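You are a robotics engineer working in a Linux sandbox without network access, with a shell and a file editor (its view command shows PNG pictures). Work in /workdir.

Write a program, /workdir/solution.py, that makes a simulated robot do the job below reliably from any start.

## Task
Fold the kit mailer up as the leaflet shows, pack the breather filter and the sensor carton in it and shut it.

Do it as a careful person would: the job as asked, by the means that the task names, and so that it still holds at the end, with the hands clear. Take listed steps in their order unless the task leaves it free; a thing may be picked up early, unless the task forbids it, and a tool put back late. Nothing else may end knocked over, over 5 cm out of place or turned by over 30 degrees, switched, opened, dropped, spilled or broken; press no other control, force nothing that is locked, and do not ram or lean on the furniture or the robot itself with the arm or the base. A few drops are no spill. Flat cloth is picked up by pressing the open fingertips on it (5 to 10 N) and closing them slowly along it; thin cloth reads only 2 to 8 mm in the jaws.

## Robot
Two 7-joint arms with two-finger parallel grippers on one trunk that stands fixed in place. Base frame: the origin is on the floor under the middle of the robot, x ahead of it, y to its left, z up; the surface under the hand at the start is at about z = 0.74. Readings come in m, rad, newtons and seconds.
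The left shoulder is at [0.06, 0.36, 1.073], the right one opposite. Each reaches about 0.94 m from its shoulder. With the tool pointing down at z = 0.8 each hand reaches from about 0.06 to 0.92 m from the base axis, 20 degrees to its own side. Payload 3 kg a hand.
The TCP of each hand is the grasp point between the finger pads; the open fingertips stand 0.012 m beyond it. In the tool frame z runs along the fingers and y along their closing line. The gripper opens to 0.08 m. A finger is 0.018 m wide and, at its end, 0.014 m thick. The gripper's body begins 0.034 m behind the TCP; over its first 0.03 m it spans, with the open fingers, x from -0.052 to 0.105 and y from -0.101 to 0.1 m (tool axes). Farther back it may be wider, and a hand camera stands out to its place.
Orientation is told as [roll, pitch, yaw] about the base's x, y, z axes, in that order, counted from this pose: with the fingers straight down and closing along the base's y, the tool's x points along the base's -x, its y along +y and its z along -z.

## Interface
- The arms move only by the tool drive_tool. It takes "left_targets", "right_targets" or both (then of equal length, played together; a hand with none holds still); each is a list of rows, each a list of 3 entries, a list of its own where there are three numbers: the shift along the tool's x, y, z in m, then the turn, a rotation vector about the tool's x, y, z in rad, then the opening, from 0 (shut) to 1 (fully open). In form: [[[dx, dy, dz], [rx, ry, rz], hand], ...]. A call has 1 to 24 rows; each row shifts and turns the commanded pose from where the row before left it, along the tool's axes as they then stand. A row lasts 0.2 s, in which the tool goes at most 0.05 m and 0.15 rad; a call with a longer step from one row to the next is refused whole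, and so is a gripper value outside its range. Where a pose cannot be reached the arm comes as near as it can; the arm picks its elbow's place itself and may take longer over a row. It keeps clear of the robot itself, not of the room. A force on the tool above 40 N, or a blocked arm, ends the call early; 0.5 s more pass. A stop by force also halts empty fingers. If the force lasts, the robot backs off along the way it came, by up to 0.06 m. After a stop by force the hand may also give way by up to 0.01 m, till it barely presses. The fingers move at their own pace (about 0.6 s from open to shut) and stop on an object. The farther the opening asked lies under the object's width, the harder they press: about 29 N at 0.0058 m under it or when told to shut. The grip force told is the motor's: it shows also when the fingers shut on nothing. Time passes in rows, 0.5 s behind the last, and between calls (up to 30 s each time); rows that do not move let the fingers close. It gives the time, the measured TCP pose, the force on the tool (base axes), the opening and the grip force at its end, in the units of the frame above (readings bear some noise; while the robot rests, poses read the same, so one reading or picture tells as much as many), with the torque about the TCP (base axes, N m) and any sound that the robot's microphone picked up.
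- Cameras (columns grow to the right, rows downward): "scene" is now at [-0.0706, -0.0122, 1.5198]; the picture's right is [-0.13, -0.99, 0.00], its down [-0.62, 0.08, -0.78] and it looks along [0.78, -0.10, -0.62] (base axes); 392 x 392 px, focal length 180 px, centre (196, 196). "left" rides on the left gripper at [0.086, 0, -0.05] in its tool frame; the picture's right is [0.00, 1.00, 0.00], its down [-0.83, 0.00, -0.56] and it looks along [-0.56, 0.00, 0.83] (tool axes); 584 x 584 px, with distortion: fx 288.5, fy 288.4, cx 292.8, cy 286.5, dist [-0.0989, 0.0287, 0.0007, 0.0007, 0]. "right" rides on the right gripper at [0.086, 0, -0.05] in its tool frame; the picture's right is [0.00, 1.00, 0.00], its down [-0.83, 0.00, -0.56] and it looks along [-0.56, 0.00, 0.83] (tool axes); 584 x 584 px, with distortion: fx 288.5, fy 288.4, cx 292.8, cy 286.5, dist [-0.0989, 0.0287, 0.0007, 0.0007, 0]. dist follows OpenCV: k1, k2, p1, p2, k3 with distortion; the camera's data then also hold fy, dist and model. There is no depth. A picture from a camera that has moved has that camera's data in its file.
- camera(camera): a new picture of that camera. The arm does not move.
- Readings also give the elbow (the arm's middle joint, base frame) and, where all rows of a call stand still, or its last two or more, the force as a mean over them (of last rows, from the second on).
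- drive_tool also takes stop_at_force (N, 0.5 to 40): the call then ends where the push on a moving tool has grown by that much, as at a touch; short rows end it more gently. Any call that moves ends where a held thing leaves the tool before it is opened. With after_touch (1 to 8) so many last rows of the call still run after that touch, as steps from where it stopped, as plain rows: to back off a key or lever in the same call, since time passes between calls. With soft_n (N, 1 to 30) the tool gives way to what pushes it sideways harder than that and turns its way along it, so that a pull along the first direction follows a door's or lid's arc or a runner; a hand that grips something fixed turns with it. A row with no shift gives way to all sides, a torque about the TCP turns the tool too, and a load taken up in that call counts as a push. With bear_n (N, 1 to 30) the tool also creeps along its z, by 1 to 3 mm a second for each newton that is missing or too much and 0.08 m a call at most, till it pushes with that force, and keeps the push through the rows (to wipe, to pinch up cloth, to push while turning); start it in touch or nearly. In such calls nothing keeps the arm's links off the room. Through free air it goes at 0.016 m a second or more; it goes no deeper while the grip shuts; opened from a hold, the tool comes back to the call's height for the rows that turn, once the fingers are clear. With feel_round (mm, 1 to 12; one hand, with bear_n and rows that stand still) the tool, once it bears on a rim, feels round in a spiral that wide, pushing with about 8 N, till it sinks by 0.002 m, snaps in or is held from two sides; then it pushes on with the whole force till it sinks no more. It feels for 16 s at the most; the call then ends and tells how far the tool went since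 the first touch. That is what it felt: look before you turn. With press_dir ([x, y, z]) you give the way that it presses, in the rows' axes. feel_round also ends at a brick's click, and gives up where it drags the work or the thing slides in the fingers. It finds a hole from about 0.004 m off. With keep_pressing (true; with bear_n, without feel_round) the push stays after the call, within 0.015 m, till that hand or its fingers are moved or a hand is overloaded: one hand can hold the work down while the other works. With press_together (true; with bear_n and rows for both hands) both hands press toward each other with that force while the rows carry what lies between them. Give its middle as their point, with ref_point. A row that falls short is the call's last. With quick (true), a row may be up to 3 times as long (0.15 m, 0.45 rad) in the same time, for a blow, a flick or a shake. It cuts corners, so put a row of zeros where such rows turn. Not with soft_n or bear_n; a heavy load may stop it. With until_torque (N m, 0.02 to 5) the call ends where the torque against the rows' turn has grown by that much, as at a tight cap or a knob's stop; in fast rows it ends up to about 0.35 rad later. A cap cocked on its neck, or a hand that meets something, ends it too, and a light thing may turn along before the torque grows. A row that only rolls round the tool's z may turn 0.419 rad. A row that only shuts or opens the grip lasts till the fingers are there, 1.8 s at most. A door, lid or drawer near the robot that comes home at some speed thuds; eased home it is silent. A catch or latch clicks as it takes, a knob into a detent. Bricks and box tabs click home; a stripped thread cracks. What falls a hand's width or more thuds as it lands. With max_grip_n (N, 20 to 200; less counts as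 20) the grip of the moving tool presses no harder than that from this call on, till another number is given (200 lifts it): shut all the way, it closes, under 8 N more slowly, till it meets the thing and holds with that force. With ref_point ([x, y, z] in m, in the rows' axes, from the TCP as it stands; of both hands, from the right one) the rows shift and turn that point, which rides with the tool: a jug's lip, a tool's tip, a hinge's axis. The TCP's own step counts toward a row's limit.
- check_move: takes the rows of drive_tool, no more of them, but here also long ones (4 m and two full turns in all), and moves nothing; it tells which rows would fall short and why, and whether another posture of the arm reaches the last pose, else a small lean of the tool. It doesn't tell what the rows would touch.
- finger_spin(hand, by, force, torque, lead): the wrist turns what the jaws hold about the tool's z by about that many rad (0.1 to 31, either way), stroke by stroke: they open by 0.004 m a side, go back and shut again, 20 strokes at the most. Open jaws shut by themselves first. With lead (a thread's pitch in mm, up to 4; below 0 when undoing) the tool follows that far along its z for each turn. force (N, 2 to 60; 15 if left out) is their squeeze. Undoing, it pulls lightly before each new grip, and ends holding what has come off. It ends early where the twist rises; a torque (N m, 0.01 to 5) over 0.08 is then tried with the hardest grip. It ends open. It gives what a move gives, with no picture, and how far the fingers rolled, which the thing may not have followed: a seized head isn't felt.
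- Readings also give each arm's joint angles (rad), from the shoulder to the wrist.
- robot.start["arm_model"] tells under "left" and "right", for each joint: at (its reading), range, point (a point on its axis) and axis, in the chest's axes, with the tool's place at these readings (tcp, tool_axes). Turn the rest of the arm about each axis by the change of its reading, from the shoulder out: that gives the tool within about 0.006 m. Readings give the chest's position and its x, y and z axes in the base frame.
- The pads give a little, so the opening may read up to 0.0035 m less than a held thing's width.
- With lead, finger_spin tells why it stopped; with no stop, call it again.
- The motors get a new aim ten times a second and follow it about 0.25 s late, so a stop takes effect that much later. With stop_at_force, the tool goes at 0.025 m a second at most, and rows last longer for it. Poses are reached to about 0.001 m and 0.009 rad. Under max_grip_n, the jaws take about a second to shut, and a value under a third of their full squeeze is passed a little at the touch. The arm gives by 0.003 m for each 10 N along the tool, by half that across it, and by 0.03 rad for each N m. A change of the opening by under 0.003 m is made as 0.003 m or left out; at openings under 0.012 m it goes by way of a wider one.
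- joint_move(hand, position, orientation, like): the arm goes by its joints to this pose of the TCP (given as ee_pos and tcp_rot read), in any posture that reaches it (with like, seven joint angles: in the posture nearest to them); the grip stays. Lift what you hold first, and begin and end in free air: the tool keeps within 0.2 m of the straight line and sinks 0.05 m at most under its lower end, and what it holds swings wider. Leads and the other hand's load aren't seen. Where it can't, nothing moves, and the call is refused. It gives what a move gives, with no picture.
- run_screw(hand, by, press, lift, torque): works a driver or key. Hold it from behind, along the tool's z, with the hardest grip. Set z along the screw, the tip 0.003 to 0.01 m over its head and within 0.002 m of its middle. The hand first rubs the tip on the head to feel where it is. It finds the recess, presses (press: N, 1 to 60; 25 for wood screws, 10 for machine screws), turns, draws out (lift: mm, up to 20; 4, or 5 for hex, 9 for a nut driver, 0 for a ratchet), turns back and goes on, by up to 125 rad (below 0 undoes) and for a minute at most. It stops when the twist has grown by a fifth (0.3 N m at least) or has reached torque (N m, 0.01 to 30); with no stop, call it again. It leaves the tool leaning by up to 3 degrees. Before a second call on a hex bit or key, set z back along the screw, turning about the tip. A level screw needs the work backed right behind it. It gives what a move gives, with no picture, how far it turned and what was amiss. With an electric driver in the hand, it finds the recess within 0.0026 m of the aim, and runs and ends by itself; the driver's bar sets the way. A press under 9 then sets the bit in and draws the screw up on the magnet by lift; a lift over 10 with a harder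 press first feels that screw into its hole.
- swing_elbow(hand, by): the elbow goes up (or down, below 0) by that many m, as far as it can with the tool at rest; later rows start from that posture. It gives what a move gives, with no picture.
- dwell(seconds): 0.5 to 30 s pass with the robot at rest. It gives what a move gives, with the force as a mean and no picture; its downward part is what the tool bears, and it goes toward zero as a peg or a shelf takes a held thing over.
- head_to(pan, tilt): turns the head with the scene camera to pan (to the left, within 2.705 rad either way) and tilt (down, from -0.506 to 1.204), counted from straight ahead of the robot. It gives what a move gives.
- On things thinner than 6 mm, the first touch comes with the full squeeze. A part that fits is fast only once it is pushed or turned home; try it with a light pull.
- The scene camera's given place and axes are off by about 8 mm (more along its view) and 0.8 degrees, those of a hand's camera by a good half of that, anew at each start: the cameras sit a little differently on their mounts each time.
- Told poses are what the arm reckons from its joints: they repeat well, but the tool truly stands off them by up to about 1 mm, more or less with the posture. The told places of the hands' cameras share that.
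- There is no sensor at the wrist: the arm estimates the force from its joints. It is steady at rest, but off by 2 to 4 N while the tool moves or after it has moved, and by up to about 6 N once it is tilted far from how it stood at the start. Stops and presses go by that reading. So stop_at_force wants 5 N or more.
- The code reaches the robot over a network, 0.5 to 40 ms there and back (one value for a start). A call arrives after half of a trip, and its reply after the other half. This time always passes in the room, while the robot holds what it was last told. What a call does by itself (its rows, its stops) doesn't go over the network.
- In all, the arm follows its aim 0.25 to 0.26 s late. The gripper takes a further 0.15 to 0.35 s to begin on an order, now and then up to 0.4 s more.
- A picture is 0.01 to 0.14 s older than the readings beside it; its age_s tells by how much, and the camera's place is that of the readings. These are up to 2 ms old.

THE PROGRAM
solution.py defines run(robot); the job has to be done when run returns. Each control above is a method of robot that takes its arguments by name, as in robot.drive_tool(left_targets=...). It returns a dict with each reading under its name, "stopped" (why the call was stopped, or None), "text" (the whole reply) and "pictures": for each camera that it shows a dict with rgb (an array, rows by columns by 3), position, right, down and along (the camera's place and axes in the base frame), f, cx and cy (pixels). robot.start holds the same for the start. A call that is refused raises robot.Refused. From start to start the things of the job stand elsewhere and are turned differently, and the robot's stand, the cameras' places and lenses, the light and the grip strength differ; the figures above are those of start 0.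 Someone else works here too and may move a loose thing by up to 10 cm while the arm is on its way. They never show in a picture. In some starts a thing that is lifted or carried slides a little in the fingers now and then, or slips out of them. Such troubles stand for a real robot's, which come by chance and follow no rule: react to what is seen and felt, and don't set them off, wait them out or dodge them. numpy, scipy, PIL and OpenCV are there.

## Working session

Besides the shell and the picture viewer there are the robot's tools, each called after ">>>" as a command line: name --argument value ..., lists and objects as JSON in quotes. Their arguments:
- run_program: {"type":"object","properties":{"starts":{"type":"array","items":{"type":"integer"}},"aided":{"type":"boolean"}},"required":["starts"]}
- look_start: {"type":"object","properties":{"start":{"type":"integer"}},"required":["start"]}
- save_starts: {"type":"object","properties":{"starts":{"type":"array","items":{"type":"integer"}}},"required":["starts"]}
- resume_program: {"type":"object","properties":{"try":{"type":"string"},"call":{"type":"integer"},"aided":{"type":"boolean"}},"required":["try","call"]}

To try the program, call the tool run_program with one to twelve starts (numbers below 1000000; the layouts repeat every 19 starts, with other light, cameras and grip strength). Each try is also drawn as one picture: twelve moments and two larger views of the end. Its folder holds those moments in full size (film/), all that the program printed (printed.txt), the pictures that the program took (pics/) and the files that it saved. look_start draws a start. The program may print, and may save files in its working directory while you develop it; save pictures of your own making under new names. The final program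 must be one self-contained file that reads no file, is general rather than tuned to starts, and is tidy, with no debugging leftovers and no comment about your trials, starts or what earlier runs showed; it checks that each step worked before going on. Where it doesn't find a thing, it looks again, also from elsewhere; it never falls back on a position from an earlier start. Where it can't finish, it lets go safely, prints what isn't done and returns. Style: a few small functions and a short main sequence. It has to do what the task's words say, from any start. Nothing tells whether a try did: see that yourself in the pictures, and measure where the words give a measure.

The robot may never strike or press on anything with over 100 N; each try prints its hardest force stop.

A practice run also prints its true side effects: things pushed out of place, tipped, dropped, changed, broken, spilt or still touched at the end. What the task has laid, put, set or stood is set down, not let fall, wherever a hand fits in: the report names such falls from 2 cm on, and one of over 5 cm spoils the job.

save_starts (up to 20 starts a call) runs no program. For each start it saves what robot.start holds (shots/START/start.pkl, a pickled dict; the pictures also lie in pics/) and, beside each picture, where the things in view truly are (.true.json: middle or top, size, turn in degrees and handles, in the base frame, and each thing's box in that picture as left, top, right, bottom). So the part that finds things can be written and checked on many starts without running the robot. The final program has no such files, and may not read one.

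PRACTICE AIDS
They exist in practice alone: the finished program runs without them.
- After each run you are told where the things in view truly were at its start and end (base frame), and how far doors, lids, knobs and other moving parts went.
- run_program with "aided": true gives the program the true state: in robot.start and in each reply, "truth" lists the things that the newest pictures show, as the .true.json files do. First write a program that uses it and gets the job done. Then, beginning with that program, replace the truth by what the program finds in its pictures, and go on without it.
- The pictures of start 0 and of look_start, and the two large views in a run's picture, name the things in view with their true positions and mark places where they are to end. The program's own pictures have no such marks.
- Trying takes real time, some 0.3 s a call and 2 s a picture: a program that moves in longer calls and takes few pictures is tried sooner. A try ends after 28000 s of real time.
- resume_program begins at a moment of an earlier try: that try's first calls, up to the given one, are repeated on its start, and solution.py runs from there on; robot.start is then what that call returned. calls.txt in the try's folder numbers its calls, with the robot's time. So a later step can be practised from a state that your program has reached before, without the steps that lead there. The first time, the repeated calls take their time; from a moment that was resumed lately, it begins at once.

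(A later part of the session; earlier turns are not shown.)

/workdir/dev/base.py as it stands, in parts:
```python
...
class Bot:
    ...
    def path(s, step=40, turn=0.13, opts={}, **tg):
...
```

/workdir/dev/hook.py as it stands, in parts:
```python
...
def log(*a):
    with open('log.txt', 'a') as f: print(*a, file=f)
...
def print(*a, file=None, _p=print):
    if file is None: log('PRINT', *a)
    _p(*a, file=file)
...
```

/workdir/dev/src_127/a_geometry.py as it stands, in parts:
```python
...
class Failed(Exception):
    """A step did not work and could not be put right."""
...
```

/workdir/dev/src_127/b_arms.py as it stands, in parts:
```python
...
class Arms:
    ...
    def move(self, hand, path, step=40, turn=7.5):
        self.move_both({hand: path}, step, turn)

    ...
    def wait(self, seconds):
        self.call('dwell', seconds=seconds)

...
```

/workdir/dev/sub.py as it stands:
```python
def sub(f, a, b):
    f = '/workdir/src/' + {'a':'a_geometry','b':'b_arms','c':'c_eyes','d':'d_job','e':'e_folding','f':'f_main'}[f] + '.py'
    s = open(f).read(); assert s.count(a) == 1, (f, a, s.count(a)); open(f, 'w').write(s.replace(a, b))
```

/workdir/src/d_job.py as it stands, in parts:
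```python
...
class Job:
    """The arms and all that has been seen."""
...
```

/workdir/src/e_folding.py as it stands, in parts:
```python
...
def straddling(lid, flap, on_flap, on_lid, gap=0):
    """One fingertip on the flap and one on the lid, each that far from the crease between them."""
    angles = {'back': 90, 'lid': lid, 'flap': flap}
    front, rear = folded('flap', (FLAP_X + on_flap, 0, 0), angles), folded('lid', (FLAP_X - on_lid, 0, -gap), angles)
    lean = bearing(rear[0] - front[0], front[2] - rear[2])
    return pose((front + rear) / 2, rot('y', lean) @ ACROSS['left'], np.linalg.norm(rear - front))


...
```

View /workdir/runs/129_start37/film.png

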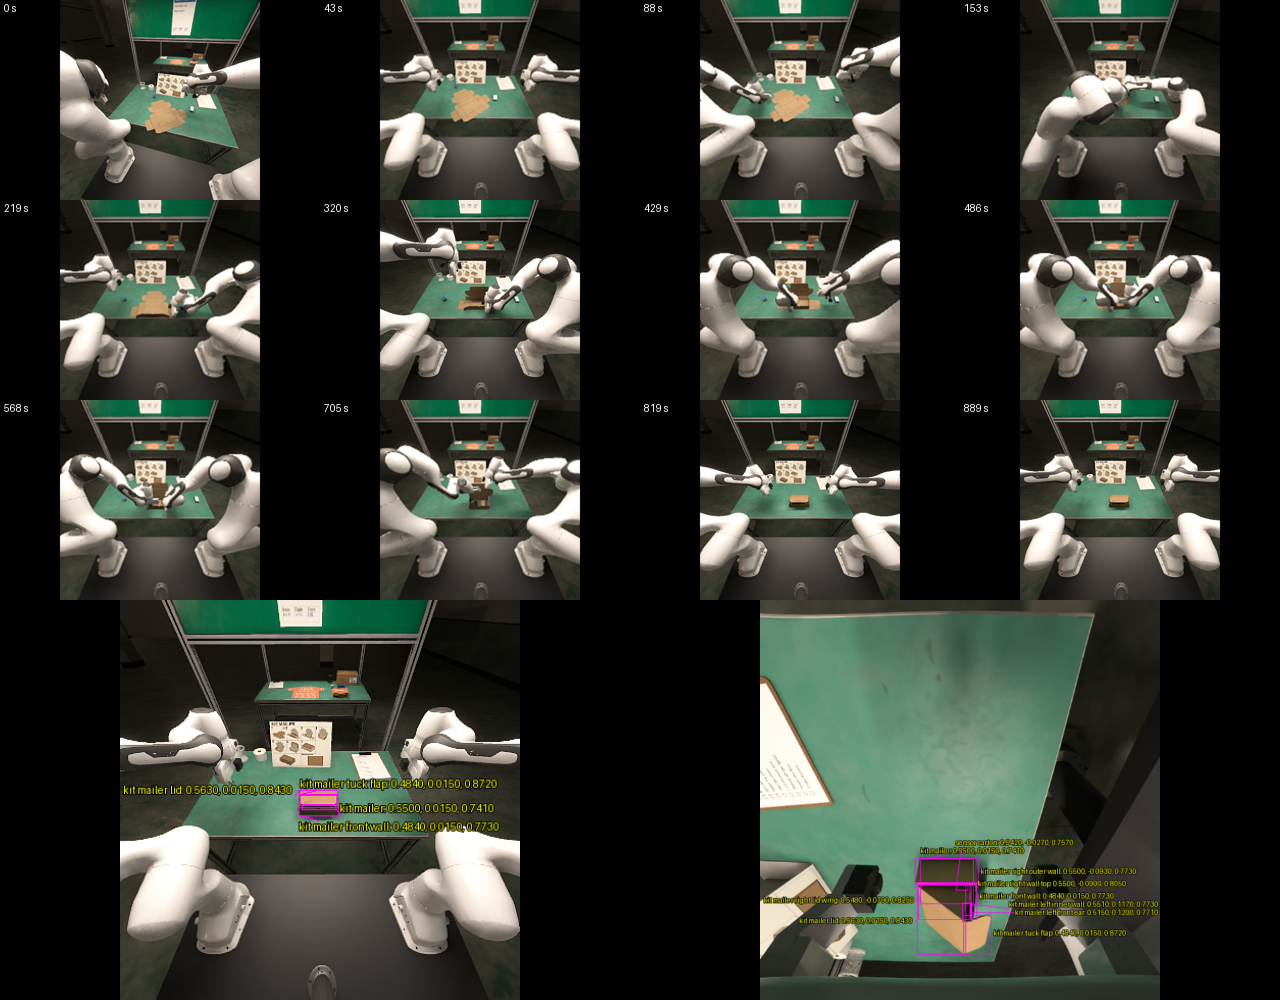

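```bash
cd /workdir; for D in $(ls -d runs/1[12]*); do if grep -q "== 14" $D/log.txt 2>/dev/null; then python3 - $D <<'E'
import sys,re
t=open(sys.argv[1]+'/log.txt').read()
a=t.split('== 14')[0].split('== 13')[-1]; b=t.split('== 14')[1]
w=re.findall(r'fold_wing:\d+ (?:\w+=-?\d+ )*?([lr]w=\d+)',a)
look=re.findall(r'lw=(\S+) rw=(\S+)',a)
steps=[' '.join(re.findall(r'(?:lid|flap)=-?\d+|@\[\d+|\bt\d+|w\d+/\d+',l)) for l in b.split('\n') if re.search('shut_lid|tuck_flap',l) and '!' not in l]
print(sys.argv[1][5:],*w,look[-1:] ,'|'.join(s for s in steps if s).replace('lid=','L').replace('flap=','F').replace('@[','@')[:150])
E
fi; done
```

```text
110_start18 lw=138 lw=147 lw=150 lw=90 rw=145 rw=149 rw=90 [('91(90)', '91(90)')] F88|L3 F125|L67 @545|L74 F101|L88 F92 @551|L91 F89
111_start18 lw=147 lw=150 lw=90 rw=145 rw=149 rw=89 [('92(90)', '89(89)')] 
112_start1 lw=150 lw=90 rw=149 rw=89 [('90(90)', '91(89)')] L-1 F88|F126|L65 @520 w40/4|L72 F102|L88 F92|L91 F89
112_start4 lw=142 lw=85 rw=147 rw=88 lw=151 lw=90 rw=148 rw=89 [('92(90)', '89(89)')] F87|F127 L3 @548|L67 w39/4|F101 L74 @552|F91 L88 @557
112_start6 lw=150 lw=90 rw=148 rw=89 [('89(90)', '90(89)')] F86|L2 F124 @528|L66 F120 @534 w39/3|L71 F102|L86 F94 @538|L90 F90
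117_start4 lw=155 lw=161 lw=167 lw=171 lw=103 rw=144 rw=151 rw=154 rw=161 rw=165 rw=99 [('104(103)', '99(99)')] 
122_start11 lw=158 lw=94 rw=150 rw=91 [('94(94)', '93(91)')] F87|L4 F119 @531|F126|L68 F119 w39/3|L75 F101 @534|L88 F91 @539|L91 F89
122_start12 lw=154 lw=91 rw=159 rw=96 [('91(91)', '97(96)')] L-0 F86 @517|L4 F128 @520|L69 F124 @517|L76 F100 @521|L91 F89 @524
122_start5 lw=153 lw=92 rw=158 rw=94 [('93(92)', '95(94)')] L-2 F88|F85|L4 F126 @528|L68 F119 w40/4|L75 F100|L89 F91 @534
122_start9 lw=156 lw=93 rw=159 rw=94 [('93(93)', '95(94)')] L-1 F89|L3 F124 @523|L68 F120|L75 F101 @528|L88 F91 @531|L91 F89
123_start16 lw=159 lw=95 rw=157 rw=95 [('96(95)', '95(95)')] L-1 F87|F126 @527|L68 F123 w40/4|L75 F101 @532|L88 F91 @534
123_start17 lw=159 lw=95 rw=158 rw=94 [('95(95)', '96(94)')] F90 @515|F126 L3 @519|L67 @522 w38/3|F101 L73|F91 L88 @526
123_start3 lw=155 lw=93 rw=158 rw=95 [('94(93)', '95(95)')] F88|L3 F125 @504|L68 @506|L74 F101|L88 F91 @513|L91 F89
123_start7 lw=158 lw=94 rw=160 rw=96 [('94(94)', '97(96)')] F87|F122 L1 @510|F117 L67 @516 w41/3|F101 L74|F92 L87 @522|F89 L91
127_start14 lw=151 lw=90 rw=158 rw=94 [('91(90)', '95(94)')] F86 @506|L2 F120|L67 F116 @511 w40/4|L73 F101|L87 F93 @517|L91 F89
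127_start19 lw=157 lw=94 rw=162 rw=97 [('94(93)', '96(97)')] L-1 F88|L9 F120 @539|F123|L70 F108|L76 F100|L88 F91 @544
127_start21 lw=154 lw=92 rw=161 rw=96 [('93(92)', '96(96)')] F87|F120 L3 @527|F114 L68 @532 w40/3|F101 L74|F92 L87 @537|F89 L91
127_start25 lw=158 lw=94 rw=154 rw=92 [('93(94)', '94(92)')] F90|F127 @509|L66 @511 w39/4|F102 L73 @513|F91 L88 @518
127_start27 lw=155 lw=93 rw=159 rw=95 [('93(93)', '96(95)')] L5 F83 @537|L8 F120|L70 F106 @541|L75 F100 @539|L88 F92 @544|L91 F89
127_start7 lw=153 lw=92 rw=159 rw=95 [('93(92)', '97(95)')] F88|F124 L4 @514 w38/4|F116 L68|F101 L75|F92 L88 @521|F89 L91
128_start27 [] @532
129_start1 lw=159 lw=95 rw=155 rw=92 [('95(95)', '94(92)')] F88|L1 F137 @519|L36 F131 @514|L64 F135 @518 w39/3|L70 F102 @521|L88 F91 @528|L91 F89
129_start19 lw=157 lw=94 rw=158 rw=94 [('94(94)', '96(94)')] F88 @524|L3 F138|L36 F133 @517|L64 F137 @520|L72 F102 @525|L89 F91 @528
129_start27 lw=161 lw=96 rw=158 rw=94 [('97(96)', '96(94)')] F88|L1 F137 @530|L36 F131 @525|L64 F136 @527 w39/3|L72 F102 @533|L88 F91 @535|L91 F89
129_start29 lw=156 lw=93 rw=158 rw=94 [('94(93)', '96(94)')] F87|L2 F136 @522|L38 F128 @518|L65 @523 w39/3|L72 F102 @530|L88 F92|L91 F89
129_start32 lw=158 lw=95 rw=156 rw=94 [('96(95)', '95(94)')] L2 F82 @537|L6 F134 @543|L39 F125 @533|L66 @539|L72 F102 @542|L88 F92 @545|L91 F89
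129_start37 lw=155 lw=93 rw=163 rw=97 [('94(93)', '96(97)')] F87|L31 F116 @527 t18 w34/16|L47 F100 @542|L71 F88 @551|L77 F67|L86 F57|F48|L79 F54|L53
```

```bash
cd /workdir; cat dev/sub.py; python3 - <<'E'
import sys; sys.path.insert(0,'dev')
from sub import sub
sub('e', """    folding = ((100, 46, 12, 8), (110, 45, 22, 4), (120, 43, 33, 1), (130, 42, 42), (140, 42, 42))
    arms.move('left', [straddling(lid, *stop) for stop in folding], 4, 4.5)
    arms.wait(4)
    arms.move('left', [straddling(a, 130, 42, 42) for a in np.linspace(lid, 40, 10)[1:]], 8, 3.5)
    arms.place = arms.place + (6, 0, 0)  # pushing the flap slides the mailer back a little
    arms.move('left', [straddling(a, 128, 42, 42) for a in range(44, 69, 4)], 8, 3.5)
""", """    folding = [straddling(lid, *stop) for stop in ((100, 46, 12, 8), (110, 45, 22, 4), (120, 43, 33, 1), (128, 42, 42))]
    arms.move('left', folding, 4, 4.5)
    if flap < 52:
        arms.move('left', straddling(lid, 140, 42, 42), 4, 4.5)
        if arms.reading['left_gripper_force'] > 8:
            arms.move('left', folding[::-1], 4, 4.5)
            raise Failed('the flap catches on a wing')
        arms.wait(4)
    arms.move('left', [straddling(a, 128, 42, 42) for a in np.linspace(lid, 40, 10)[1:]], 8, 3.5)
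    arms.place = arms.place + (6, 0, 0)  # pushing the flap slides the mailer back a little
    arms.move('left', [straddling(a, 128, 42, 42) for a in range(44, 69, 4)], 8, 3.5)
""")
E
./mk2 retry v=shut from=129_start37:14 chunk=tuck_flap_in
```

```text
def sub(f, a, b):
    f = '/workdir/src/' + {'a':'a_geometry','b':'b_arms','c':'c_eyes','d':'d_job','e':'e_folding','f':'f_main'}[f] + '.py'
    s = open(f).read(); assert s.count(a) == 1, (f, a, s.count(a)); open(f, 'w').write(s.replace(a, b))
resume at call 359
```

>>> resume_program --try "129_start37" --call 359 --aided true

```text
start 37: the program ran to its end; ended at 828 s after 37 calls; force stops 0; side effects: none; picture: runs/130_start37/film.png
truly, at the start (base frame, m): kit mailer middle [0.498, 0.097, 0.741], turned -54.0 degrees; breather filter middle [0.825, 0.341, 0.76], turned 87.0 degrees; kit mailer inside top [0.501, 0.099, 0.743], turned -54.0 degrees; sensor carton middle [0.704, -0.174, 0.754], turned 171.0 degrees; kit mailer right inner wall middle [0.621, -0.072, 0.741], turned to 0.0 degrees (shut 90.0, open 0.0); kit mailer right wall top middle [0.601, -0.044, 0.741], turned to 0.0 degrees (shut 90.0, open 0.0); kit mailer right outer wall middle [0.58, -0.016, 0.741], turned to 0.0 degrees (shut 90.0, open 0.0); kit mailer right front ear middle [0.499, -0.069, 0.741], turned to -0.0 degrees (shut 90.0, open 0.0); kit mailer right back ear middle [0.655, 0.045, 0.741], turned to 0.0 degrees (shut 90.0, open 0.0); kit mailer front wall middle [0.419, 0.039, 0.741], turned to 0.0 degrees (shut 90.0, open 0.0); kit mailer back wall middle [0.577, 0.155, 0.741], turned to -0.0 degrees (shut 90.0, open 0.0); kit mailer right lid wing middle [0.727, 0.115, 0.741], turned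 to 0.0 degrees (shut 90.0, open 0.0); kit mailer lid middle [0.654, 0.212, 0.741], turned to -0.0 degrees (shut 90.0, open 0.0)
truly, at the end (base frame, m): kit mailer middle [0.525, 0.017, 0.741], turned -90.0 degrees; kit mailer left wall top middle [0.526, 0.122, 0.805], turned to 90.0 degrees (shut 90.0, open 0.0); kit mailer left outer wall middle [0.526, 0.125, 0.773], turned to 89.6 degrees (shut 90.0, open 0.0); kit mailer left inner wall middle [0.526, 0.118, 0.773], turned to 89.4 degrees (shut 90.0, open 0.0); kit mailer left lid wing middle [0.525, 0.112, 0.779], turned to 93.4 degrees (shut 90.0, open 0.0); kit mailer right wall top middle [0.525, -0.089, 0.805], turned to 89.3 degrees (shut 90.0, open 0.0); kit mailer right outer wall middle [0.525, -0.092, 0.773], turned to 89.6 degrees (shut 90.0, open 0.0); kit mailer right inner wall middle [0.525, -0.085, 0.774], turned to 90.1 degrees (shut 90.0, open 0.0); kit mailer lid middle [0.526, 0.017, 0.802], turned to 90.9 degrees (shut 90.0, open 0.0)
truly, parts that move: kit mailer right inner wall turns from 90 (shut) to 0 (open) degrees: 0 at the start, 0 to 107.9 on the way, 90.1 at the end; kit mailer right wall top turns from 90 (shut) to 0 (open) degrees: 0 at the start, -0.3 to 98 on the way, 89.3 at the end; kit mailer right outer wall turns from 90 (shut) to 0 (open) degrees: 0 at the start, -6.1 to 90.4 on the way, 89.6 at the end; kit mailer right front ear turns from 90 (shut) to 0 (open) degrees: -0 at the start, -39.6 to 167.4 on the way, 89.6 at the end; kit mailer right back ear turns from 90 (shut) to 0 (open) degrees: 0 at the start, -40 to 153.7 on the way, 89.6 at the end; kit mailer front wall turns from 90 (shut) to 0 (open) degrees: 0 at the start, 0 to 151.5 on the way, 89.2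 at the end; kit mailer back wall turns from 90 (shut) to 0 (open) degrees: -0 at the start, -0.1 to 151.4 on the way, 91.1 at the end; kit mailer right lid wing turns from 90 (shut) to 0 (open) degrees: 0 at the start, -0.4 to 160.4 on the way, 94.6 at the end
```

```bash
cd /workdir; python3 - <<'E'
import sys; sys.path.insert(0,'dev')
from sub import sub
sub('e', "[pushing(hand, 'wing', a) for a in range(-17, 152, 7)], 9)", "[pushing(hand, 'wing', a) for a in range(-20, 149, 7)], 9)")
sub('e', "    job.mailer[wing] = 93\n", "    job.mailer[wing] = 92\n")
sub('e', "wings = {f'{hand} wing': 93 for", "wings = {f'{hand} wing': 92 for")
E
cat > dev/x_jam.py <<'E'
_pushing0 = pushing
def pushing(hand, part, angle):
    return _pushing0(hand, part, angle + (10 * max(0, angle - 100) / 48 if part == 'wing' and hand == 'right' else 0))
E
./mk2 retry v=shut from=129_start37:13 chunk=tuck_flap_in extra=dev/x_jam.py
```

```text
resume at call 323
```

>>> resume_program --try "129_start37" --call 323 --aided true

```text
start 37: the program ran to its end; ended at 903 s after 103 calls; force stops 0; side effects: none; picture: runs/131_start37/film.png
truly, at the start (base frame, m): kit mailer middle [0.498, 0.097, 0.741], turned -54.0 degrees; breather filter middle [0.825, 0.341, 0.76], turned 87.0 degrees; kit mailer inside top [0.501, 0.099, 0.743], turned -54.0 degrees; sensor carton middle [0.704, -0.174, 0.754], turned 171.0 degrees; kit mailer right inner wall middle [0.621, -0.072, 0.741], turned to 0.0 degrees (shut 90.0, open 0.0); kit mailer right wall top middle [0.601, -0.044, 0.741], turned to 0.0 degrees (shut 90.0, open 0.0); kit mailer right outer wall middle [0.58, -0.016, 0.741], turned to 0.0 degrees (shut 90.0, open 0.0); kit mailer right front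 ear middle [0.499, -0.069, 0.741], turned to -0.0 degrees (shut 90.0, open 0.0); kit mailer right back ear middle [0.655, 0.045, 0.741], turned to 0.0 degrees (shut 90.0, open 0.0); kit mailer front wall middle [0.419, 0.039, 0.741], turned to 0.0 degrees (shut 90.0, open 0.0); kit mailer back wall middle [0.577, 0.155, 0.741], turned to -0.0 degrees (shut 90.0, open 0.0); kit mailer right lid wing middle [0.727, 0.115, 0.741], turned to 0.0 degrees (shut 90.0, open 0.0); kit mailer lid middle [0.654, 0.212, 0.741], turned to -0.0 degrees (shut 90.0, open 0.0)
truly, at the end (base frame, m): kit mailer middle [0.58, 0.018, 0.741], turned -91.0 degrees; kit mailer inside top [0.584, 0.018, 0.743], turned -91.0 degrees; sensor carton middle [0.579, -0.026, 0.757], turned 179.0 degrees; kit mailer left lid wing middle [0.579, 0.114, 0.824], turned to 91.0 degrees (shut 90.0, open 0.0); kit mailer left wall top middle [0.582, 0.123, 0.805], turned to 90.0 degrees (shut 90.0, open 0.0); kit mailer left front ear middle [0.546, 0.123, 0.771], turned to 89.6 degrees (shut 90.0, open 0.0); kit mailer left outer wall middle [0.582, 0.126, 0.773], turned to 89.6 degrees (shut 90.0, open 0.0); kit mailer left inner wall middle [0.582, 0.119, 0.773], turned to 89.4 degrees (shut 90.0, open 0.0); kit mailer right wall top middle [0.578, -0.087, 0.805], turned to 89.3 degrees (shut 90.0, open 0.0); kit mailer right lid wing middle [0.576, -0.075, 0.824], turned to 101.0 degrees (shut 90.0, open 0.0); kit mailer right outer wall middle [0.578, -0.091, 0.773], turned to 89.6 degrees (shut 90.0, open 0.0); kit mailer tuck flap middle [0.513, 0.019, 0.87], turned to 53.7 degrees (shut 90.0, open 0.0); kit mailer lid middle [0.592, 0.018, 0.842], turned to 53.6 degrees (shut 90.0, open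 0.0); kit mailer front wall middle [0.514, 0.019, 0.773], turned to 90.9 degrees (shut 90.0, open 0.0)
truly, parts that move: kit mailer right inner wall turns from 90 (shut) to 0 (open) degrees: 0 at the start, 0 to 107.9 on the way, 90.1 at the end; kit mailer right wall top turns from 90 (shut) to 0 (open) degrees: 0 at the start, -0.3 to 98 on the way, 89.3 at the end; kit mailer right outer wall turns from 90 (shut) to 0 (open) degrees: 0 at the start, -6.1 to 90.4 on the way, 89.6 at the end; kit mailer right front ear turns from 90 (shut) to 0 (open) degrees: -0 at the start, -39.6 to 167.4 on the way, 89.6 at the end; kit mailer right back ear turns from 90 (shut) to 0 (open) degrees: 0 at the start, -40 to 153.7 on the way, 89.6 at the end; kit mailer front wall turns from 90 (shut) to 0 (open) degrees: 0 at the start, 0 to 151.5 on the way, 90.9 at the end; kit mailer back wall turns from 90 (shut) to 0 (open) degrees: -0 at the start, -0.1 to 151.4 on the way, 91.2 at the end; kit mailer right lid wing turns from 90 (shut) to 0 (open) degrees: 0 at the start, -0.4 to 169.1 on the way, 101 at the end
shut the lid: the flap catches on a wing
shut the lid: the lid crease stands at 56 degrees
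shut the lid: the lid stands half shut
shut the lid: the lid stands half shut
```

```bash
cd /workdir; ./lg 1 170 | head -120
```

```text
runs/131_start37
== 13 fold the wings and the flap call 323 t=667
  324 take_hold:789 @[524.3  15.   -0.1] r[ 67. -59. 217.] F[-0. -0. -0.]
  330 fold_wing:920 lw=153 l[ 39.  77. 151.] F[-4.  3. -2.]
  332 fold_wing:922 lw=91 l[ 34. 125. 151.] F[-2.  1. -2.]
  346 fold_wing:920 rw=169 @[522.3  15.3  -0.6] r[ 48. -72. 151.] F[-1. -4. -0.]
  348 fold_wing:922 rw=101 r[  37. -125.  151.] F[-0. -0. -0.]
  350 crease_flap:1040 lid=-14 l[103.  59. 212.] F[-0.  3. 17.] w3/37
  351 crease_flap:1041 flap=82 l[ 77.  58. 199.] F[-0. -2. 14.] w3/37
  352 crease_flap:1042 lid=-4 flap=42 l[ 60.  59. 212.] F[-2. -1. -2.] w3/37
  359 LOOK [523.1  16.2  -0.4] err [-0.3 -0.  -0.1] lid=-1(-2) flap=40(40) lw=93(91) rw=100(101) n=616 5s
== 14 shut the lid call 359 t=768
  360 tuck_flap_in:1079 l[ 73.  -1. 250.] F[-1.  2. -1.]
  361 tuck_flap_in:1080 lid=-1 flap=47 @[524.4  16.6  -0.3] l[ 66.  -1. 234.] F[-2.  1.  2.]
  362 tuck_flap_in:1080 flap=66 l[ 54.  -1. 219.] F[-3.  3.  4.]
  363 tuck_flap_in:1080 flap=86 l[ 50.  -1. 200.] F[-3.  1.  5.]
  364 tuck_flap_in:1082 flap=104 l[ 47.  -1. 180.] F[-4.  2.  4.]
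  365 ! tuck_flap_in:1082 stopped in row 6 (left hand): the held thing left the tool
  365 tuck_flap_in:1082 lid=6 flap=114 l[ 49.  -1. 171.] F[-3.  3.  3.]
  366 tuck_flap_in:1082 lid=24 @[527.   16.6  -0.5] t13 l[ 52.  -1. 164.] F[-6.  1. 11.] w41/4 r[  31. -192.  380.] F[-0.  1.  2.]
  367 tuck_flap_in:1084 lid=38 @[531.2  16.6  -0.5] t23 l[ 55.  -1. 160.] F[-3.  1.  9.] w35/21
  368 tuck_flap_in:1086 lid=22 @[527.8  17.   -0.6] t10 l[ 51.  -1. 167.] F[-2.  4.  4.]
  369 tuck_flap_in:1086 lid=17 flap=81 @[548.4  17.8  -0.8] l[ 51.  -0. 184.] F[-3.  1. -0.]
PRINT shut the lid: the flap catches on a wing
  369 WITHDRAW
  370 withdraw:1144 flap=74 l[ 51.  -0. 184.] F[-2.  2. -2.]
  371 withdraw:1147 flap=67 l[ 59.  31. 268.] F[-3.  3.  0.]
  372 home:257 l[ -8. 384. 247.] F[-1.  3.  0.] r[   0. -417.  249.] F[ 0.  0. -2.]
  375 views_from:487 l[ 30. 190. 379.] F[-2.  3. -2.] r[  30. -189.  380.] F[-0. -0. -1.]
  378 LOOK [548.2  18.2  -0.9] err [-0.2  0.5 -0.1] front=90(90) back=90(90) lid=16(16) flap=67(67) lfe=87(90) lbe=88(90) lo=90(90) lt=90(90) li=90(89) lw=97(91) rfe=90(9
  379 tuck_flap_in:1079 l[ 14.   0. 216.] F[-2.  2. -0.]
  380 tuck_flap_in:1080 flap=74 l[ 13.   0. 202.] F[-2.  1.  1.]
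  381 tuck_flap_in:1080 flap=82 l[ 13.   0. 193.] F[-1.  1.  1.]
  382 tuck_flap_in:1080 flap=90 l[ 14.   0. 185.] F[-2.  1.  2.]
  383 tuck_flap_in:1082 lid=20 flap=102 @[559.2  18.   -1. ] l[ 17.   0. 166.] F[-2.  2.  2.]
  384 tuck_flap_in:1082 lid=26 flap=115 @[564.6  17.2  -0.8] l[ 24.   0. 154.] F[-6.  4.  7.] w38/5
  385 tuck_flap_in:1089 lid=31 @[567.4  18.   -0.8] l[ 16.   1. 148.] F[-1.  4.  1.] w39/3
  386 tuck_flap_in:1089 lid=35 l[  9.   1. 143.] F[-1.  1.  1.]
  387 tuck_flap_in:1089 lid=40 flap=111 l[  2.   0. 137.] F[-2.  2.  2.]
  388 tuck_flap_in:1089 lid=45 l[ -4.   0. 131.] F[-1.  1.  2.]
  389 tuck_flap_in:1089 flap=107 l[ -7.   0. 127.] F[-1.  1.  2.] w39/3
  390 tuck_flap_in:1091 lid=55 flap=104 @[574.3  17.2  -0.9] l[-16.  -0. 116.] F[-1. -0.  2.] w39/3
  391 tuck_flap_in:1091 lid=62 flap=98 @[577.3  18.   -0.9] l[-22.   0. 104.] F[-3.  2.  3.]
  392 tuck_flap_in:1091 lid=69 flap=91 @[580.6  18.   -0.8] l[-27.   0.  92.] F[-3.  0.  2.]
  393 tuck_flap_in:1091 lid=73 flap=87 l[-29.   0.  85.] F[-2.  2.  2.]
  394 tuck_flap_in:1093 lid=75 flap=67 @[583.8  17.8  -0.6] l[-32.   0.  84.] F[-1.  2.  1.]
  395 tuck_flap_in:1093 lid=78 l[-31.  -0.  87.] F[-3.  4.  1.]
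  396 tuck_flap_in:1093 @[580.1  18.3  -0.5] l[-36.   1.  96.] F[-3.  3.  1.]
  397 shut_lid:1107 lid=87 flap=53 l[-29.  -0.  70.] F[-5.  3. 13.]
  398 shut_lid:1108 flap=43 l[-28.  -0.  69.] F[-9.  6. 24.]
  399 shut_lid:1109 lid=81 flap=54 l[-28.   1.  80.] F[-2.  2. -1.]
  400 shut_lid:1110 lid=54 l[-28.   0. 180.] F[-1.  3. -1.]
  401 shut_lid:1111 l[  1. 291. 200.] F[-2.  2. -1.] r[  -0. -290.  200.] F[-2. -0.  0.]
  402 views_from:487 l[ 31. 291. 169.] F[-2.  3. -0.] r[  30. -290.  170.] F[-2.  1.  2.]
  405 LOOK [577.9  17.6  -0.9] err [-2.2 -0.1  0.2] lid=56(54) n=461 3s
PRINT shut the lid: the lid crease stands at 56 degrees
  405 WITHDRAW
  406 withdraw:1144 l[  7. 291. 169.] F[-2.  3. -0.]
  407 withdraw:1147 l[  6. 341. 269.] F[-1.  2. -2.]
  408 withdraw:1144 r[   6. -290.  170.] F[-1.  0.  0.]
  409 withdraw:1147 r[   6. -339.  269.] F[ 1.  2. -1.]
  410 home:257 l[-64. 378. 249.] F[-1.  2. -1.] r[ -51. -415.  249.] F[-1. -0. -2.]
  413 views_from:487 l[ 30. 190. 380.] F[-3.  3. -2.] r[  29. -189.  380.] F[-3.  0. -2.]
  416 LOOK [578.3  17.9  -0.9] err [-1.9  0.1  0.1] front=92(91) back=90(91) lid=55(54) flap=53(54) lfe=87(90) lbe=86(90) lo=136(90) lt=90(90) li=90(89) lw=89(91) rfe=87(
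PRINT shut the lid: the lid stands half shut
  416 WITHDRAW
  417 home:257 l[-66. 382. 247.] F[-2.  2. -1.] r[ -51. -419.  247.] F[-0.  2. -1.]
  420 views_from:487 l[ 30. 190. 380.] F[-3.  3. -1.] r[  29. -190.  380.] F[-1. -2. -2.]
  423 LOOK [578.   17.6  -1. ] err [-2.2 -0.2  0. ] front=92(91) back=90(91) lid=56(54) flap=53(54) lfe=87(90) lbe=86(90) lo=137(90) lt=90(90) li=90(89) lw=86(91) rfe=87(
PRINT shut the lid: the lid stands half shut
  423 WITHDRAW
  424 home:257 l[-64. 382. 249.] F[-2.  2.  0.] r[ -51. -419.  247.] F[ 1.  1. -0.]
GAVE UP
```

```bash
cd /workdir; python3 - <<'E'
import sys; sys.path.insert(0,'dev')
from sub import sub
sub('e', """    folding = [straddling(lid, *stop) for stop in ((100, 46, 12, 8), (110, 45, 22, 4), (120, 43, 33, 1), (128, 42, 42))]
    arms.move('left', folding, 4, 4.5)
    if flap < 52:
        arms.move('left', straddling(lid, 140, 42, 42), 4, 4.5)
        if arms.reading['left_gripper_force'] > 8:
            arms.move('left', folding[::-1], 4, 4.5)
            raise Failed('the flap catches on a wing')
        arms.wait(4)
    arms.move('left', [straddling(a, 128, 42, 42) for a in np.linspace(lid, 40, 10)[1:]], 8, 3.5)
""", """    folding = ((100, 46, 12, 8), (110, 45, 22, 4), (120, 43, 33, 1), (130, 42, 42), (140, 42, 42))
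    arms.move('left', [straddling(lid, *stop) for stop in folding], 4, 4.5)
    arms.wait(4)
    arms.move('left', [straddling(a, 130, 42, 42) for a in np.linspace(lid, 40, 10)[1:]], 8, 3.5)
""")
E
cat > dev/x_low.py <<'E'
_pushing0 = pushing
def pushing(hand, part, angle):
    return _pushing0(hand, part, angle - ((13 if hand == 'right' else 10) * max(0, angle - 100) / 48 if part == 'wing' else 0))
_expect0 = Job.expect
def _expect(self, least, **a):
    _expect0(self, {k: v for k, v in least.items() if 'wing' not in k}, **a)
Job.expect = _expect
E
./mk2 retry v=shut from=129_start37:13 chunk=tuck_flap_in extra=dev/x_low.py
```

```text
resume at call 323
```

>>> resume_program --try "129_start37" --call 323 --aided true

```text
start 37: the program ran to its end; ended at 827 s after 73 calls; force stops 0; side effects: none; picture: runs/132_start37/film.png
truly, at the start (base frame, m): kit mailer middle [0.498, 0.097, 0.741], turned -54.0 degrees; breather filter middle [0.825, 0.341, 0.76], turned 87.0 degrees; kit mailer inside top [0.501, 0.099, 0.743], turned -54.0 degrees; sensor carton middle [0.704, -0.174, 0.754], turned 171.0 degrees; kit mailer right inner wall middle [0.621, -0.072, 0.741], turned to 0.0 degrees (shut 90.0, open 0.0); kit mailer right wall top middle [0.601, -0.044, 0.741], turned to 0.0 degrees (shut 90.0, open 0.0); kit mailer right outer wall middle [0.58, -0.016, 0.741], turned to 0.0 degrees (shut 90.0, open 0.0); kit mailer right front ear middle [0.499, -0.069, 0.741], turned to -0.0 degrees (shut 90.0, open 0.0); kit mailer right back ear middle [0.655, 0.045, 0.741], turned to 0.0 degrees (shut 90.0, open 0.0); kit mailer front wall middle [0.419, 0.039, 0.741], turned to 0.0 degrees (shut 90.0, open 0.0); kit mailer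 back wall middle [0.577, 0.155, 0.741], turned to -0.0 degrees (shut 90.0, open 0.0); kit mailer right lid wing middle [0.727, 0.115, 0.741], turned to 0.0 degrees (shut 90.0, open 0.0); kit mailer lid middle [0.654, 0.212, 0.741], turned to -0.0 degrees (shut 90.0, open 0.0)
truly, at the end (base frame, m): kit mailer middle [0.531, 0.017, 0.741], turned -91.0 degrees; kit mailer left wall top middle [0.532, 0.122, 0.805], turned to 90.0 degrees (shut 90.0, open 0.0); kit mailer left outer wall middle [0.532, 0.125, 0.773], turned to 89.6 degrees (shut 90.0, open 0.0); kit mailer left lid wing middle [0.532, 0.114, 0.779], turned to 89.1 degrees (shut 90.0, open 0.0); kit mailer left inner wall middle [0.532, 0.118, 0.773], turned to 89.4 degrees (shut 90.0, open 0.0); kit mailer right wall top middle [0.529, -0.089, 0.805], turned to 89.3 degrees (shut 90.0, open 0.0); kit mailer right outer wall middle [0.529, -0.092, 0.773], turned to 89.6 degrees (shut 90.0, open 0.0); kit mailer right inner wall middle [0.53, -0.085, 0.774], turned to 90.1 degrees (shut 90.0, open 0.0); kit mailer right lid wing middle [0.529, -0.081, 0.779], turned to 89.1 degrees (shut 90.0, open 0.0); kit mailer lid middle [0.531, 0.017, 0.802], turned to 90.9 degrees (shut 90.0, open 0.0); kit mailer front wall middle [0.464, 0.018, 0.773], turned to 89.2 degrees (shut 90.0, open 0.0)
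truly, parts that move: kit mailer right inner wall turns from 90 (shut) to 0 (open) degrees: 0 at the start, 0 to 90.1 on the way, 90.1 at the end; kit mailer right wall top turns from 90 (shut) to 0 (open) degrees: 0 at the start, 0 to 89.3 on the way, 89.3 at the end; kit mailer right outer wall turns from 90 (shut) to 0 (open) degrees: 0 at the start, 0 to 89.6 on the way, 89.6 at the end; kit mailer right front ear turns from 90 (shut) to 0 (open) degrees: -0 at the start, -0 to -0 on the way, -0 at the end; kit mailer right back ear turns from 90 (shut) to 0 (open) degrees: 0 at the start, 0 to 89.6 on the way, 89.6 at the end; kit mailer front wall turns from 90 (shut) to 0 (open) degrees: 0 at the start, 0 to 90.2 on the way, 89.2 at the end; kit mailer back wall turns from 90 (shut) to 0 (open) degrees: -0 at the start, -0 to 91.2 on the way, 91.1 at the end; kit mailer right lid wing turns from 90 (shut) to 0 (open) degrees: 0 at the start, -0.4 to 146.1 on the way, 89.1 at the end
```

```bash
cd /workdir; ./lg 1 150 | head -60
```

```text
runs/132_start37
== 13 fold the wings and the flap call 323 t=667
  324 take_hold:789 @[524.3  15.   -0.1] r[ 67. -59. 217.] F[-0. -0. -0.]
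  330 fold_wing:920 lw=144 l[ 35.  82. 151.] F[-4.  2. -1.]
  332 fold_wing:922 lw=85 l[ 34. 125. 151.] F[-3.  0. -1.]
  346 fold_wing:920 rw=146 @[520.7  16.   -0.9] r[ 37. -84. 151.] F[-1. -4.  0.]
  348 fold_wing:922 rw=87 r[  37. -124.  151.] F[-1. -0. -0.]
  350 crease_flap:1040 lid=-15 l[104.  58. 211.] F[-1.  3. 15.] w3/36
  351 crease_flap:1041 flap=82 l[ 77.  58. 198.] F[-0. -3. 14.] w3/37
  352 crease_flap:1042 lid=-4 flap=42 @[524.2  15.7   0. ] l[ 60.  59. 212.] F[-1. -1. -2.] w3/38
  359 LOOK [524.1  15.8  -0.2] err [-0.3 -0.2 -0.1] lid=-1(-2) flap=39(40) lw=87(85) rw=89(87) n=600 6s
== 14 shut the lid call 359 t=764
  360 tuck_flap_in:1079 l[ 73.  -0. 250.] F[-2.  2.  1.]
  361 tuck_flap_in:1080 flap=48 l[ 66.  -1. 234.] F[0. 3. 2.]
  362 tuck_flap_in:1080 lid=-1 flap=67 l[ 55.  -0. 218.] F[-1.  3.  3.]
  363 tuck_flap_in:1080 flap=88 l[ 51.  -0. 199.] F[-2.  3.  4.]
  364 tuck_flap_in:1082 flap=105 l[ 47.  -1. 179.] F[-4.  2.  5.]
  365 tuck_flap_in:1082 lid=3 flap=127 l[ 49.  -1. 163.] F[-3.  3.  6.]
  366 tuck_flap_in:1082 flap=138 l[ 52.  -1. 160.] F[-3.  1.  4.]
  368 tuck_flap_in:1084 lid=7 flap=129 @[521.2  15.6  -0.5] l[ 34.  -1. 158.] F[-0.  3.  2.]
  369 tuck_flap_in:1084 lid=15 l[ 20.  -0. 154.] F[-2.  3.  3.]
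  370 tuck_flap_in:1084 lid=23 @[518.8  16.6  -0.5] l[  7.  -0. 146.] F[-1.  2.  2.]
  371 tuck_flap_in:1084 lid=32 l[ -5.  -1. 136.] F[-1.  1.  3.]
  372 tuck_flap_in:1084 lid=36 flap=132 l[-10.  -0. 130.] F[-1.  1.  3.]
  373 tuck_flap_in:1086 lid=42 lw=87 flap=136 l[-20.  -1. 120.] F[-3.  1.  5.]
  374 tuck_flap_in:1086 lid=51 l[-26.  -1. 107.] F[-2.  1.  4.] w38/3
  375 tuck_flap_in:1086 lid=60 l[-30.  -1.  94.] F[-3.  0.  2.] w38/3
  376 tuck_flap_in:1086 lid=64 l[-32.  -1.  88.] F[-3.  1.  3.] w38/4
  377 tuck_flap_in:1088 lid=69 flap=113 @[527.2  16.6  -0.5] l[-36.  -1.  87.] F[-1.  0.  2.]
  378 tuck_flap_in:1088 lid=72 flap=102 l[-35.  -1.  90.] F[-3.  4.  2.]
  379 tuck_flap_in:1088 l[-39.   0.  99.] F[-1.  3. -1.]
  380 shut_lid:1102 lid=88 flap=92 @[530.4  16.8  -0.8] l[-32.  -1.  68.] F[-1.  4.  1.]
  381 shut_lid:1103 lid=91 flap=89 l[-32.  -1.  64.] F[-3.  4.  8.]
  382 shut_lid:1104 l[-32.  -1.  83.] F[ 0.  3. -2.]
  383 shut_lid:1105 l[-32.   0. 183.] F[-0.  3. -1.]
  384 shut_lid:1106 l[ -0. 290. 201.] F[-3.  1. -1.] r[  -0. -289.  199.] F[ 1. -1. -1.]
  385 views_from:487 l[ 30. 290. 171.] F[-2.  2.  0.] r[  30. -290.  169.] F[ 0. -1. -2.]
  388 LOOK [529.6  16.4  -0.7] err [-1.  -0.4  0.1] lid=90(91) n=454 3s
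  388 WITHDRAW
DONE 827.2 {'ri': 90, 'rt': 89, 'ro': 90, 'rfe': 90, 'rbe': 90, 'front': 89, 'back': 91, 'rw': 89, 'lid': 91, 'lw': 89, 'lbe': 90, 'li': 89, 'lt': 90,
```

```bash
cd /workdir; python3 - <<'E'
import sys; sys.path.insert(0,'dev')
from sub import sub
sub('e', "for a in range(-20, 149, 7)], 9)", "for a in np.linspace(-17, 145, 24)], 9)")
sub('e', "for a in np.linspace(145, 70, 9)], 12)", "for a in np.linspace(140, 70, 9)], 12)")
sub('e', "    job.mailer[wing] = 92\n", "    job.mailer[wing] = 90\n")
sub('e', "wings = {f'{hand} wing': 92 for", "wings = {f'{hand} wing': 90 for")
sub('e', "if job.mailer[wing] < 89:", "if job.mailer[wing] < 85:")
sub('e', "dict.fromkeys(wings, 87.5)", "dict.fromkeys(wings, 84)")
E
sed -i 's/(13 if hand == .right. else 10)/(19 if hand == "right" else 16)/' dev/x_low.py
./mk2 retry v=shut from=129_start37:13 extra=dev/x_low.py
```

```text
resume at call 323
```

>>> resume_program --try "129_start37" --call 323 --aided true

```text
start 37: the program ran to its end; ended at 823 s after 60 calls; force stops 0; side effects: none; picture: runs/133_start37/film.png
truly, at the start (base frame, m): kit mailer middle [0.498, 0.097, 0.741], turned -54.0 degrees; breather filter middle [0.825, 0.341, 0.76], turned 87.0 degrees; kit mailer inside top [0.501, 0.099, 0.743], turned -54.0 degrees; sensor carton middle [0.704, -0.174, 0.754], turned 171.0 degrees; kit mailer right inner wall middle [0.621, -0.072, 0.741], turned to 0.0 degrees (shut 90.0, open 0.0); kit mailer right wall top middle [0.601, -0.044, 0.741], turned to 0.0 degrees (shut 90.0, open 0.0); kit mailer right outer wall middle [0.58, -0.016, 0.741], turned to 0.0 degrees (shut 90.0, open 0.0); kit mailer right front ear middle [0.499, -0.069, 0.741], turned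 to -0.0 degrees (shut 90.0, open 0.0); kit mailer right back ear middle [0.655, 0.045, 0.741], turned to 0.0 degrees (shut 90.0, open 0.0); kit mailer front wall middle [0.419, 0.039, 0.741], turned to 0.0 degrees (shut 90.0, open 0.0); kit mailer back wall middle [0.577, 0.155, 0.741], turned to -0.0 degrees (shut 90.0, open 0.0); kit mailer right lid wing middle [0.727, 0.115, 0.741], turned to 0.0 degrees (shut 90.0, open 0.0); kit mailer lid middle [0.654, 0.212, 0.741], turned to -0.0 degrees (shut 90.0, open 0.0)
truly, at the end (base frame, m): kit mailer left wall top middle [0.534, 0.122, 0.804], turned to 90.5 degrees (shut 90.0, open 0.0); kit mailer left outer wall middle [0.534, 0.126, 0.773], turned to 89.6 degrees (shut 90.0, open 0.0); kit mailer left inner wall middle [0.534, 0.118, 0.773], turned to 88.8 degrees (shut 90.0, open 0.0); kit mailer right wall top middle [0.53, -0.088, 0.805], turned to 89.8 degrees (shut 90.0, open 0.0); kit mailer right outer wall middle [0.53, -0.091, 0.773], turned to 89.6 degrees (shut 90.0, open 0.0); kit mailer right inner wall middle [0.53, -0.084, 0.774], turned to 89.6 degrees (shut 90.0, open 0.0); kit mailer right lid wing middle [0.53, -0.08, 0.779], turned to 89.1 degrees (shut 90.0, open 0.0); kit mailer lid middle [0.532, 0.017, 0.802], turned to 90.8 degrees (shut 90.0, open 0.0); kit mailer front wall middle [0.465, 0.018, 0.773], turned to 89.2 degrees (shut 90.0, open 0.0)
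truly, parts that move: kit mailer right inner wall turns from 90 (shut) to 0 (open) degrees: 0 at the start, 0 to 90.1 on the way, 89.6 at the end; kit mailer right wall top turns from 90 (shut) to 0 (open) degrees: 0 at the start, 0 to 89.9 on the way, 89.8 at the end; kit mailer right outer wall turns from 90 (shut) to 0 (open) degrees: 0 at the start, 0 to 89.6 on the way, 89.6 at the end; kit mailer right front ear turns from 90 (shut) to 0 (open) degrees: -0 at the start, -0 to -0 on the way, -0 at the end; kit mailer right back ear turns from 90 (shut) to 0 (open) degrees: 0 at the start, 0 to 89.6 on the way, 89.6 at the end; kit mailer front wall turns from 90 (shut) to 0 (open) degrees: 0 at the start, 0 to 90.2 on the way, 89.2 at the end; kit mailer back wall turns from 90 (shut) to 0 (open) degrees: -0 at the start, -0 to 91.2 on the way, 91.2 at the end; kit mailer right lid wing turns from 90 (shut) to 0 (open) degrees: 0 at the start, -0.4 to 134.9 on the way, 89.1 at the end
```

```bash
cd /workdir; ./lg 1 150 | head -40
```

```text
runs/133_start37
== 13 fold the wings and the flap call 323 t=667
  324 take_hold:789 @[524.3  15.   -0.1] r[ 68. -60. 216.] F[-1.  1. -0.]
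  330 fold_wing:920 lw=134 l[ 33.  88. 152.] F[-3.  6.  0.]
  332 fold_wing:922 lw=79 l[ 34. 127. 152.] F[-2.  2. -2.]
  346 fold_wing:920 rw=135 @[521.4  15.   -0.8] r[ 35. -90. 150.] F[ 1. -4. -0.]
  348 fold_wing:922 rw=80 r[  38. -126.  150.] F[ 1. -1. -0.]
  350 crease_flap:1040 lid=-14 l[103.  59. 212.] F[ 0.  5. 16.] w3/37
  351 crease_flap:1041 flap=82 l[ 76.  59. 199.] F[ 0. -2. 15.] w3/38
  352 crease_flap:1042 lid=-4 flap=42 @[523.7  15.6  -0.3] l[ 59.  60. 212.] F[-2. -1. -1.] w3/37
  359 LOOK [523.9  16.   -0.5] err [-0.3 -0.  -0.1] lid=-1(-2) flap=39(40) lw=81(79) rw=81(80) n=595 5s
== 14 shut the lid call 359 t=768
  360 tuck_flap_in:1079 l[ 74.   0. 251.] F[-1.  2. -1.]
  361 tuck_flap_in:1080 lid=-0 flap=87 l[ 51.   0. 199.] F[-4.  1.  5.]
  362 tuck_flap_in:1082 flap=137 l[ 52.   0. 161.] F[-4.  1.  3.]
  364 tuck_flap_in:1084 lid=28 lw=82 @[508.4  17.2  -0.8] l[ -8.   0. 133.] F[1. 0. 8.] w39/3
  365 tuck_flap_in:1086 rw=88 lid=62 lw=88 @[518.4  17.   -0.8] l[-32.   0.  89.] F[-2.  0.  4.]
  366 tuck_flap_in:1088 lid=70 flap=103 @[523.4  17.   -0.8] l[-39.   1. 100.] F[-1.  3.  2.]
  367 shut_lid:1102 lid=88 flap=92 @[532.2  17.   -1. ] l[-32.   1.  69.] F[-2.  4.  3.]
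  368 shut_lid:1103 lid=91 flap=89 l[-32.   1.  64.] F[-3.  4.  5.]
  369 shut_lid:1104 l[-31.   0.  83.] F[-2.  4.  0.]
  370 shut_lid:1105 l[-31.   1. 184.] F[-2.  2. -1.]
  371 shut_lid:1106 l[  0. 291. 202.] F[-1.  2. -2.] r[   0. -290.  199.] F[1. 1. 1.]
  372 views_from:487 l[ 31. 290. 171.] F[-2.  2. -0.] r[  30. -290.  169.] F[-1.  1.  0.]
  375 LOOK [530.8  17.2  -0.8] err [-1.4  0.2  0.2] lid=89(91) n=454 3s
  375 WITHDRAW
DONE 823.3 {'ri': 90, 'rt': 90, 'ro': 90, 'rfe': 90, 'rbe': 90, 'front': 89, 'back': 91, 'rw': 89, 'lid': 91, 'lw': 89, 'lbe': 90, 'li': 89, 'lt': 90,
```

```bash
cd /workdir; python3 - <<'E'
import sys; sys.path.insert(0,'dev')
from sub import sub
sub('e', "if job.mailer[wing] < 85:", "if job.mailer[wing] < 83:")
sub('e', "dict.fromkeys(wings, 84)", "dict.fromkeys(wings, 82)")
E
ls pics | head -60; for D in runs/12[2379]*; do echo $D $(sed -n '/== 12/,/== 13/p' $D/log.txt | grep items | tail -2 | sed 's/.*items//' | sed -E 's/\[[^]]*\] err/ /g' | tr '\n' '|' | cut -c1-200); done
```

```text
m.png
ov.png
ov1.png
ov2.png
runs/122_start11 filter [-0.8 -0.2] 56 z20| filter [1. 1.8] 57 z23 carton [0.5 6. ] 0 z17|
runs/122_start12 filter [-1. 2.5] -65 z20| filter [0.8 1.8] -64 z23 carton [0.5 7. ] 0 z17|
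runs/122_start5 filter [-2.5 0. ] 34 z20| filter [0.5 0.3] 36 z23 carton [0.5 1.5] 0 z17|
runs/122_start9 filter [-0.8 1. ] -71 z20| filter [-0.2 3.5] -71 z23 carton [1. 8.5] 0 z17|
runs/123_start14
runs/123_start15
runs/123_start16 filter [ 0.2 -0.5] -79 z20| filter [0.5 2.2] -78 z23 carton [-0.2 9. ] 1 z17|
runs/123_start17 filter [0.5 2. ] 76 z20| filter [1.8 3. ] 76 z23 carton [2.5 8.2] -1 z17|
runs/123_start3 filter [-1.5 1. ] -23 z20| filter [-0.2 2. ] -23 z23 carton [0. 8.8] 0 z17|
runs/123_start7 filter [-1. 0.8] -64 z20| filter [0.8 1.2] -65 z23 carton [-0.2 7.2] 0 z17|
runs/127_start14 filter [-1.2 -0.5] -65 z20| filter [-1.2 4. ] -66 z23 carton [-1.5 10.5] -1 z17|
runs/127_start19 filter [-0.8 0.2] 17 z20| filter [1.8 0.8] 16 z23 carton [1. 6.1] 0 z17|
runs/127_start21 filter [-0.2 2.2] -38 z20| filter [0.8 2.2] -39 z23 carton [-0.2 8. ] 1 z17|
runs/127_start25 filter [-3.2 0. ] 15 z20| filter [1.9 2.9] 15 z23 carton [0.5 8.5] 0 z17|
runs/127_start27 filter [-3.7 2.9] 19 z20| filter [1.2 0.8] 19 z23 carton [1.5 6.5] 1 z17|
runs/127_start7 filter [-3.2 -0.5] -64 z20| filter [1.2 2.5] -64 z23 carton [1.2 7.8] 1 z17|
runs/129_start1 filter [0.8 0.5] 30 z20| filter [1.2 2. ] 31 z23 carton [0. 7.] 0 z17|
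runs/129_start19 filter [-1.8 0.8] 17 z20| filter [0.8 1.5] 16 z23 carton [1.5 7.2] -1 z17|
runs/129_start27 filter [0. 1.8] 19 z20| filter [1. 0.8] 19 z23 carton [0.8 6.5] 0 z17|
runs/129_start29 filter [-1.2 0.2] 73 z20| filter [-0.2 3.5] 73 z23 carton [0.8 8.2] -1 z17|
runs/129_start32 filter [-1.2 -0.8] 38 z20| filter [2. 1.2] 37 z23 carton [2. 7.5] -1 z17|
runs/129_start37 filter [1.8 1. ] -87 z20| filter [0.8 1. ] -86 z23 carton [0.5 7.5] 0 z17|
```

```bash
cd /workdir; ./mk2 final; cp -r src dev/src_134; python3 -m pyflakes solution.py 2>&1 | head; grep -n "open(\|pickle\|truth\|print" solution.py; ls runs/*start0*/ | head -30; ls runs/001*/pics 2>/dev/null | head -20
```

```text
python3.13: No module named pyflakes
1156:            print(f'{name}: {trouble}')
1165:            print('Not done:', ', '.join(name for name, *_ in STEPS[number:]))
1168:    print('The mailer is folded, packed and shut.')
runs/002_start0/:
calls.txt
film
film.png
pics
printed.txt
solution.py

runs/003_start0/:
calls.txt
film
film.png
pics
printed.txt
solution.py

runs/004_start0/:
calls.txt
film
film.png
pics
printed.txt
solution.py

runs/005_start0/:
calls.txt
film
film.png
pics
printed.txt
```

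```bash
cd /workdir; ls runs | head -3; ls runs/00[01]*/ runs/00[01]*/pics | head -40; ls dev
```

```text
002_start0
003_start0
004_start0
base.py
bench.out
bench.py
e1.py
e10.py
e11.py
e12.py
e13.py
e14.py
e15.py
e16.py
e17.py
e18.py
e2.py
e3.py
e4.py
e5.py
e6.py
e7.py
e8.py
e9.py
geo.py
hook.py
ibench.py
kin.py
model.py
mont.py
off.py
ov.py
src_089
src_095
src_121
src_127
src_134
steps.py
steps_062.py
steps_old.py
sub.py
survey.py
tv.py
x.py
x1.py
x2.py
x3.py
x4.py
x_jam.py
x_low.pyls: cannot access 'runs/00[01]*/': No such file or directory
ls: cannot access 'runs/00[01]*/pics': No such file or directory
```

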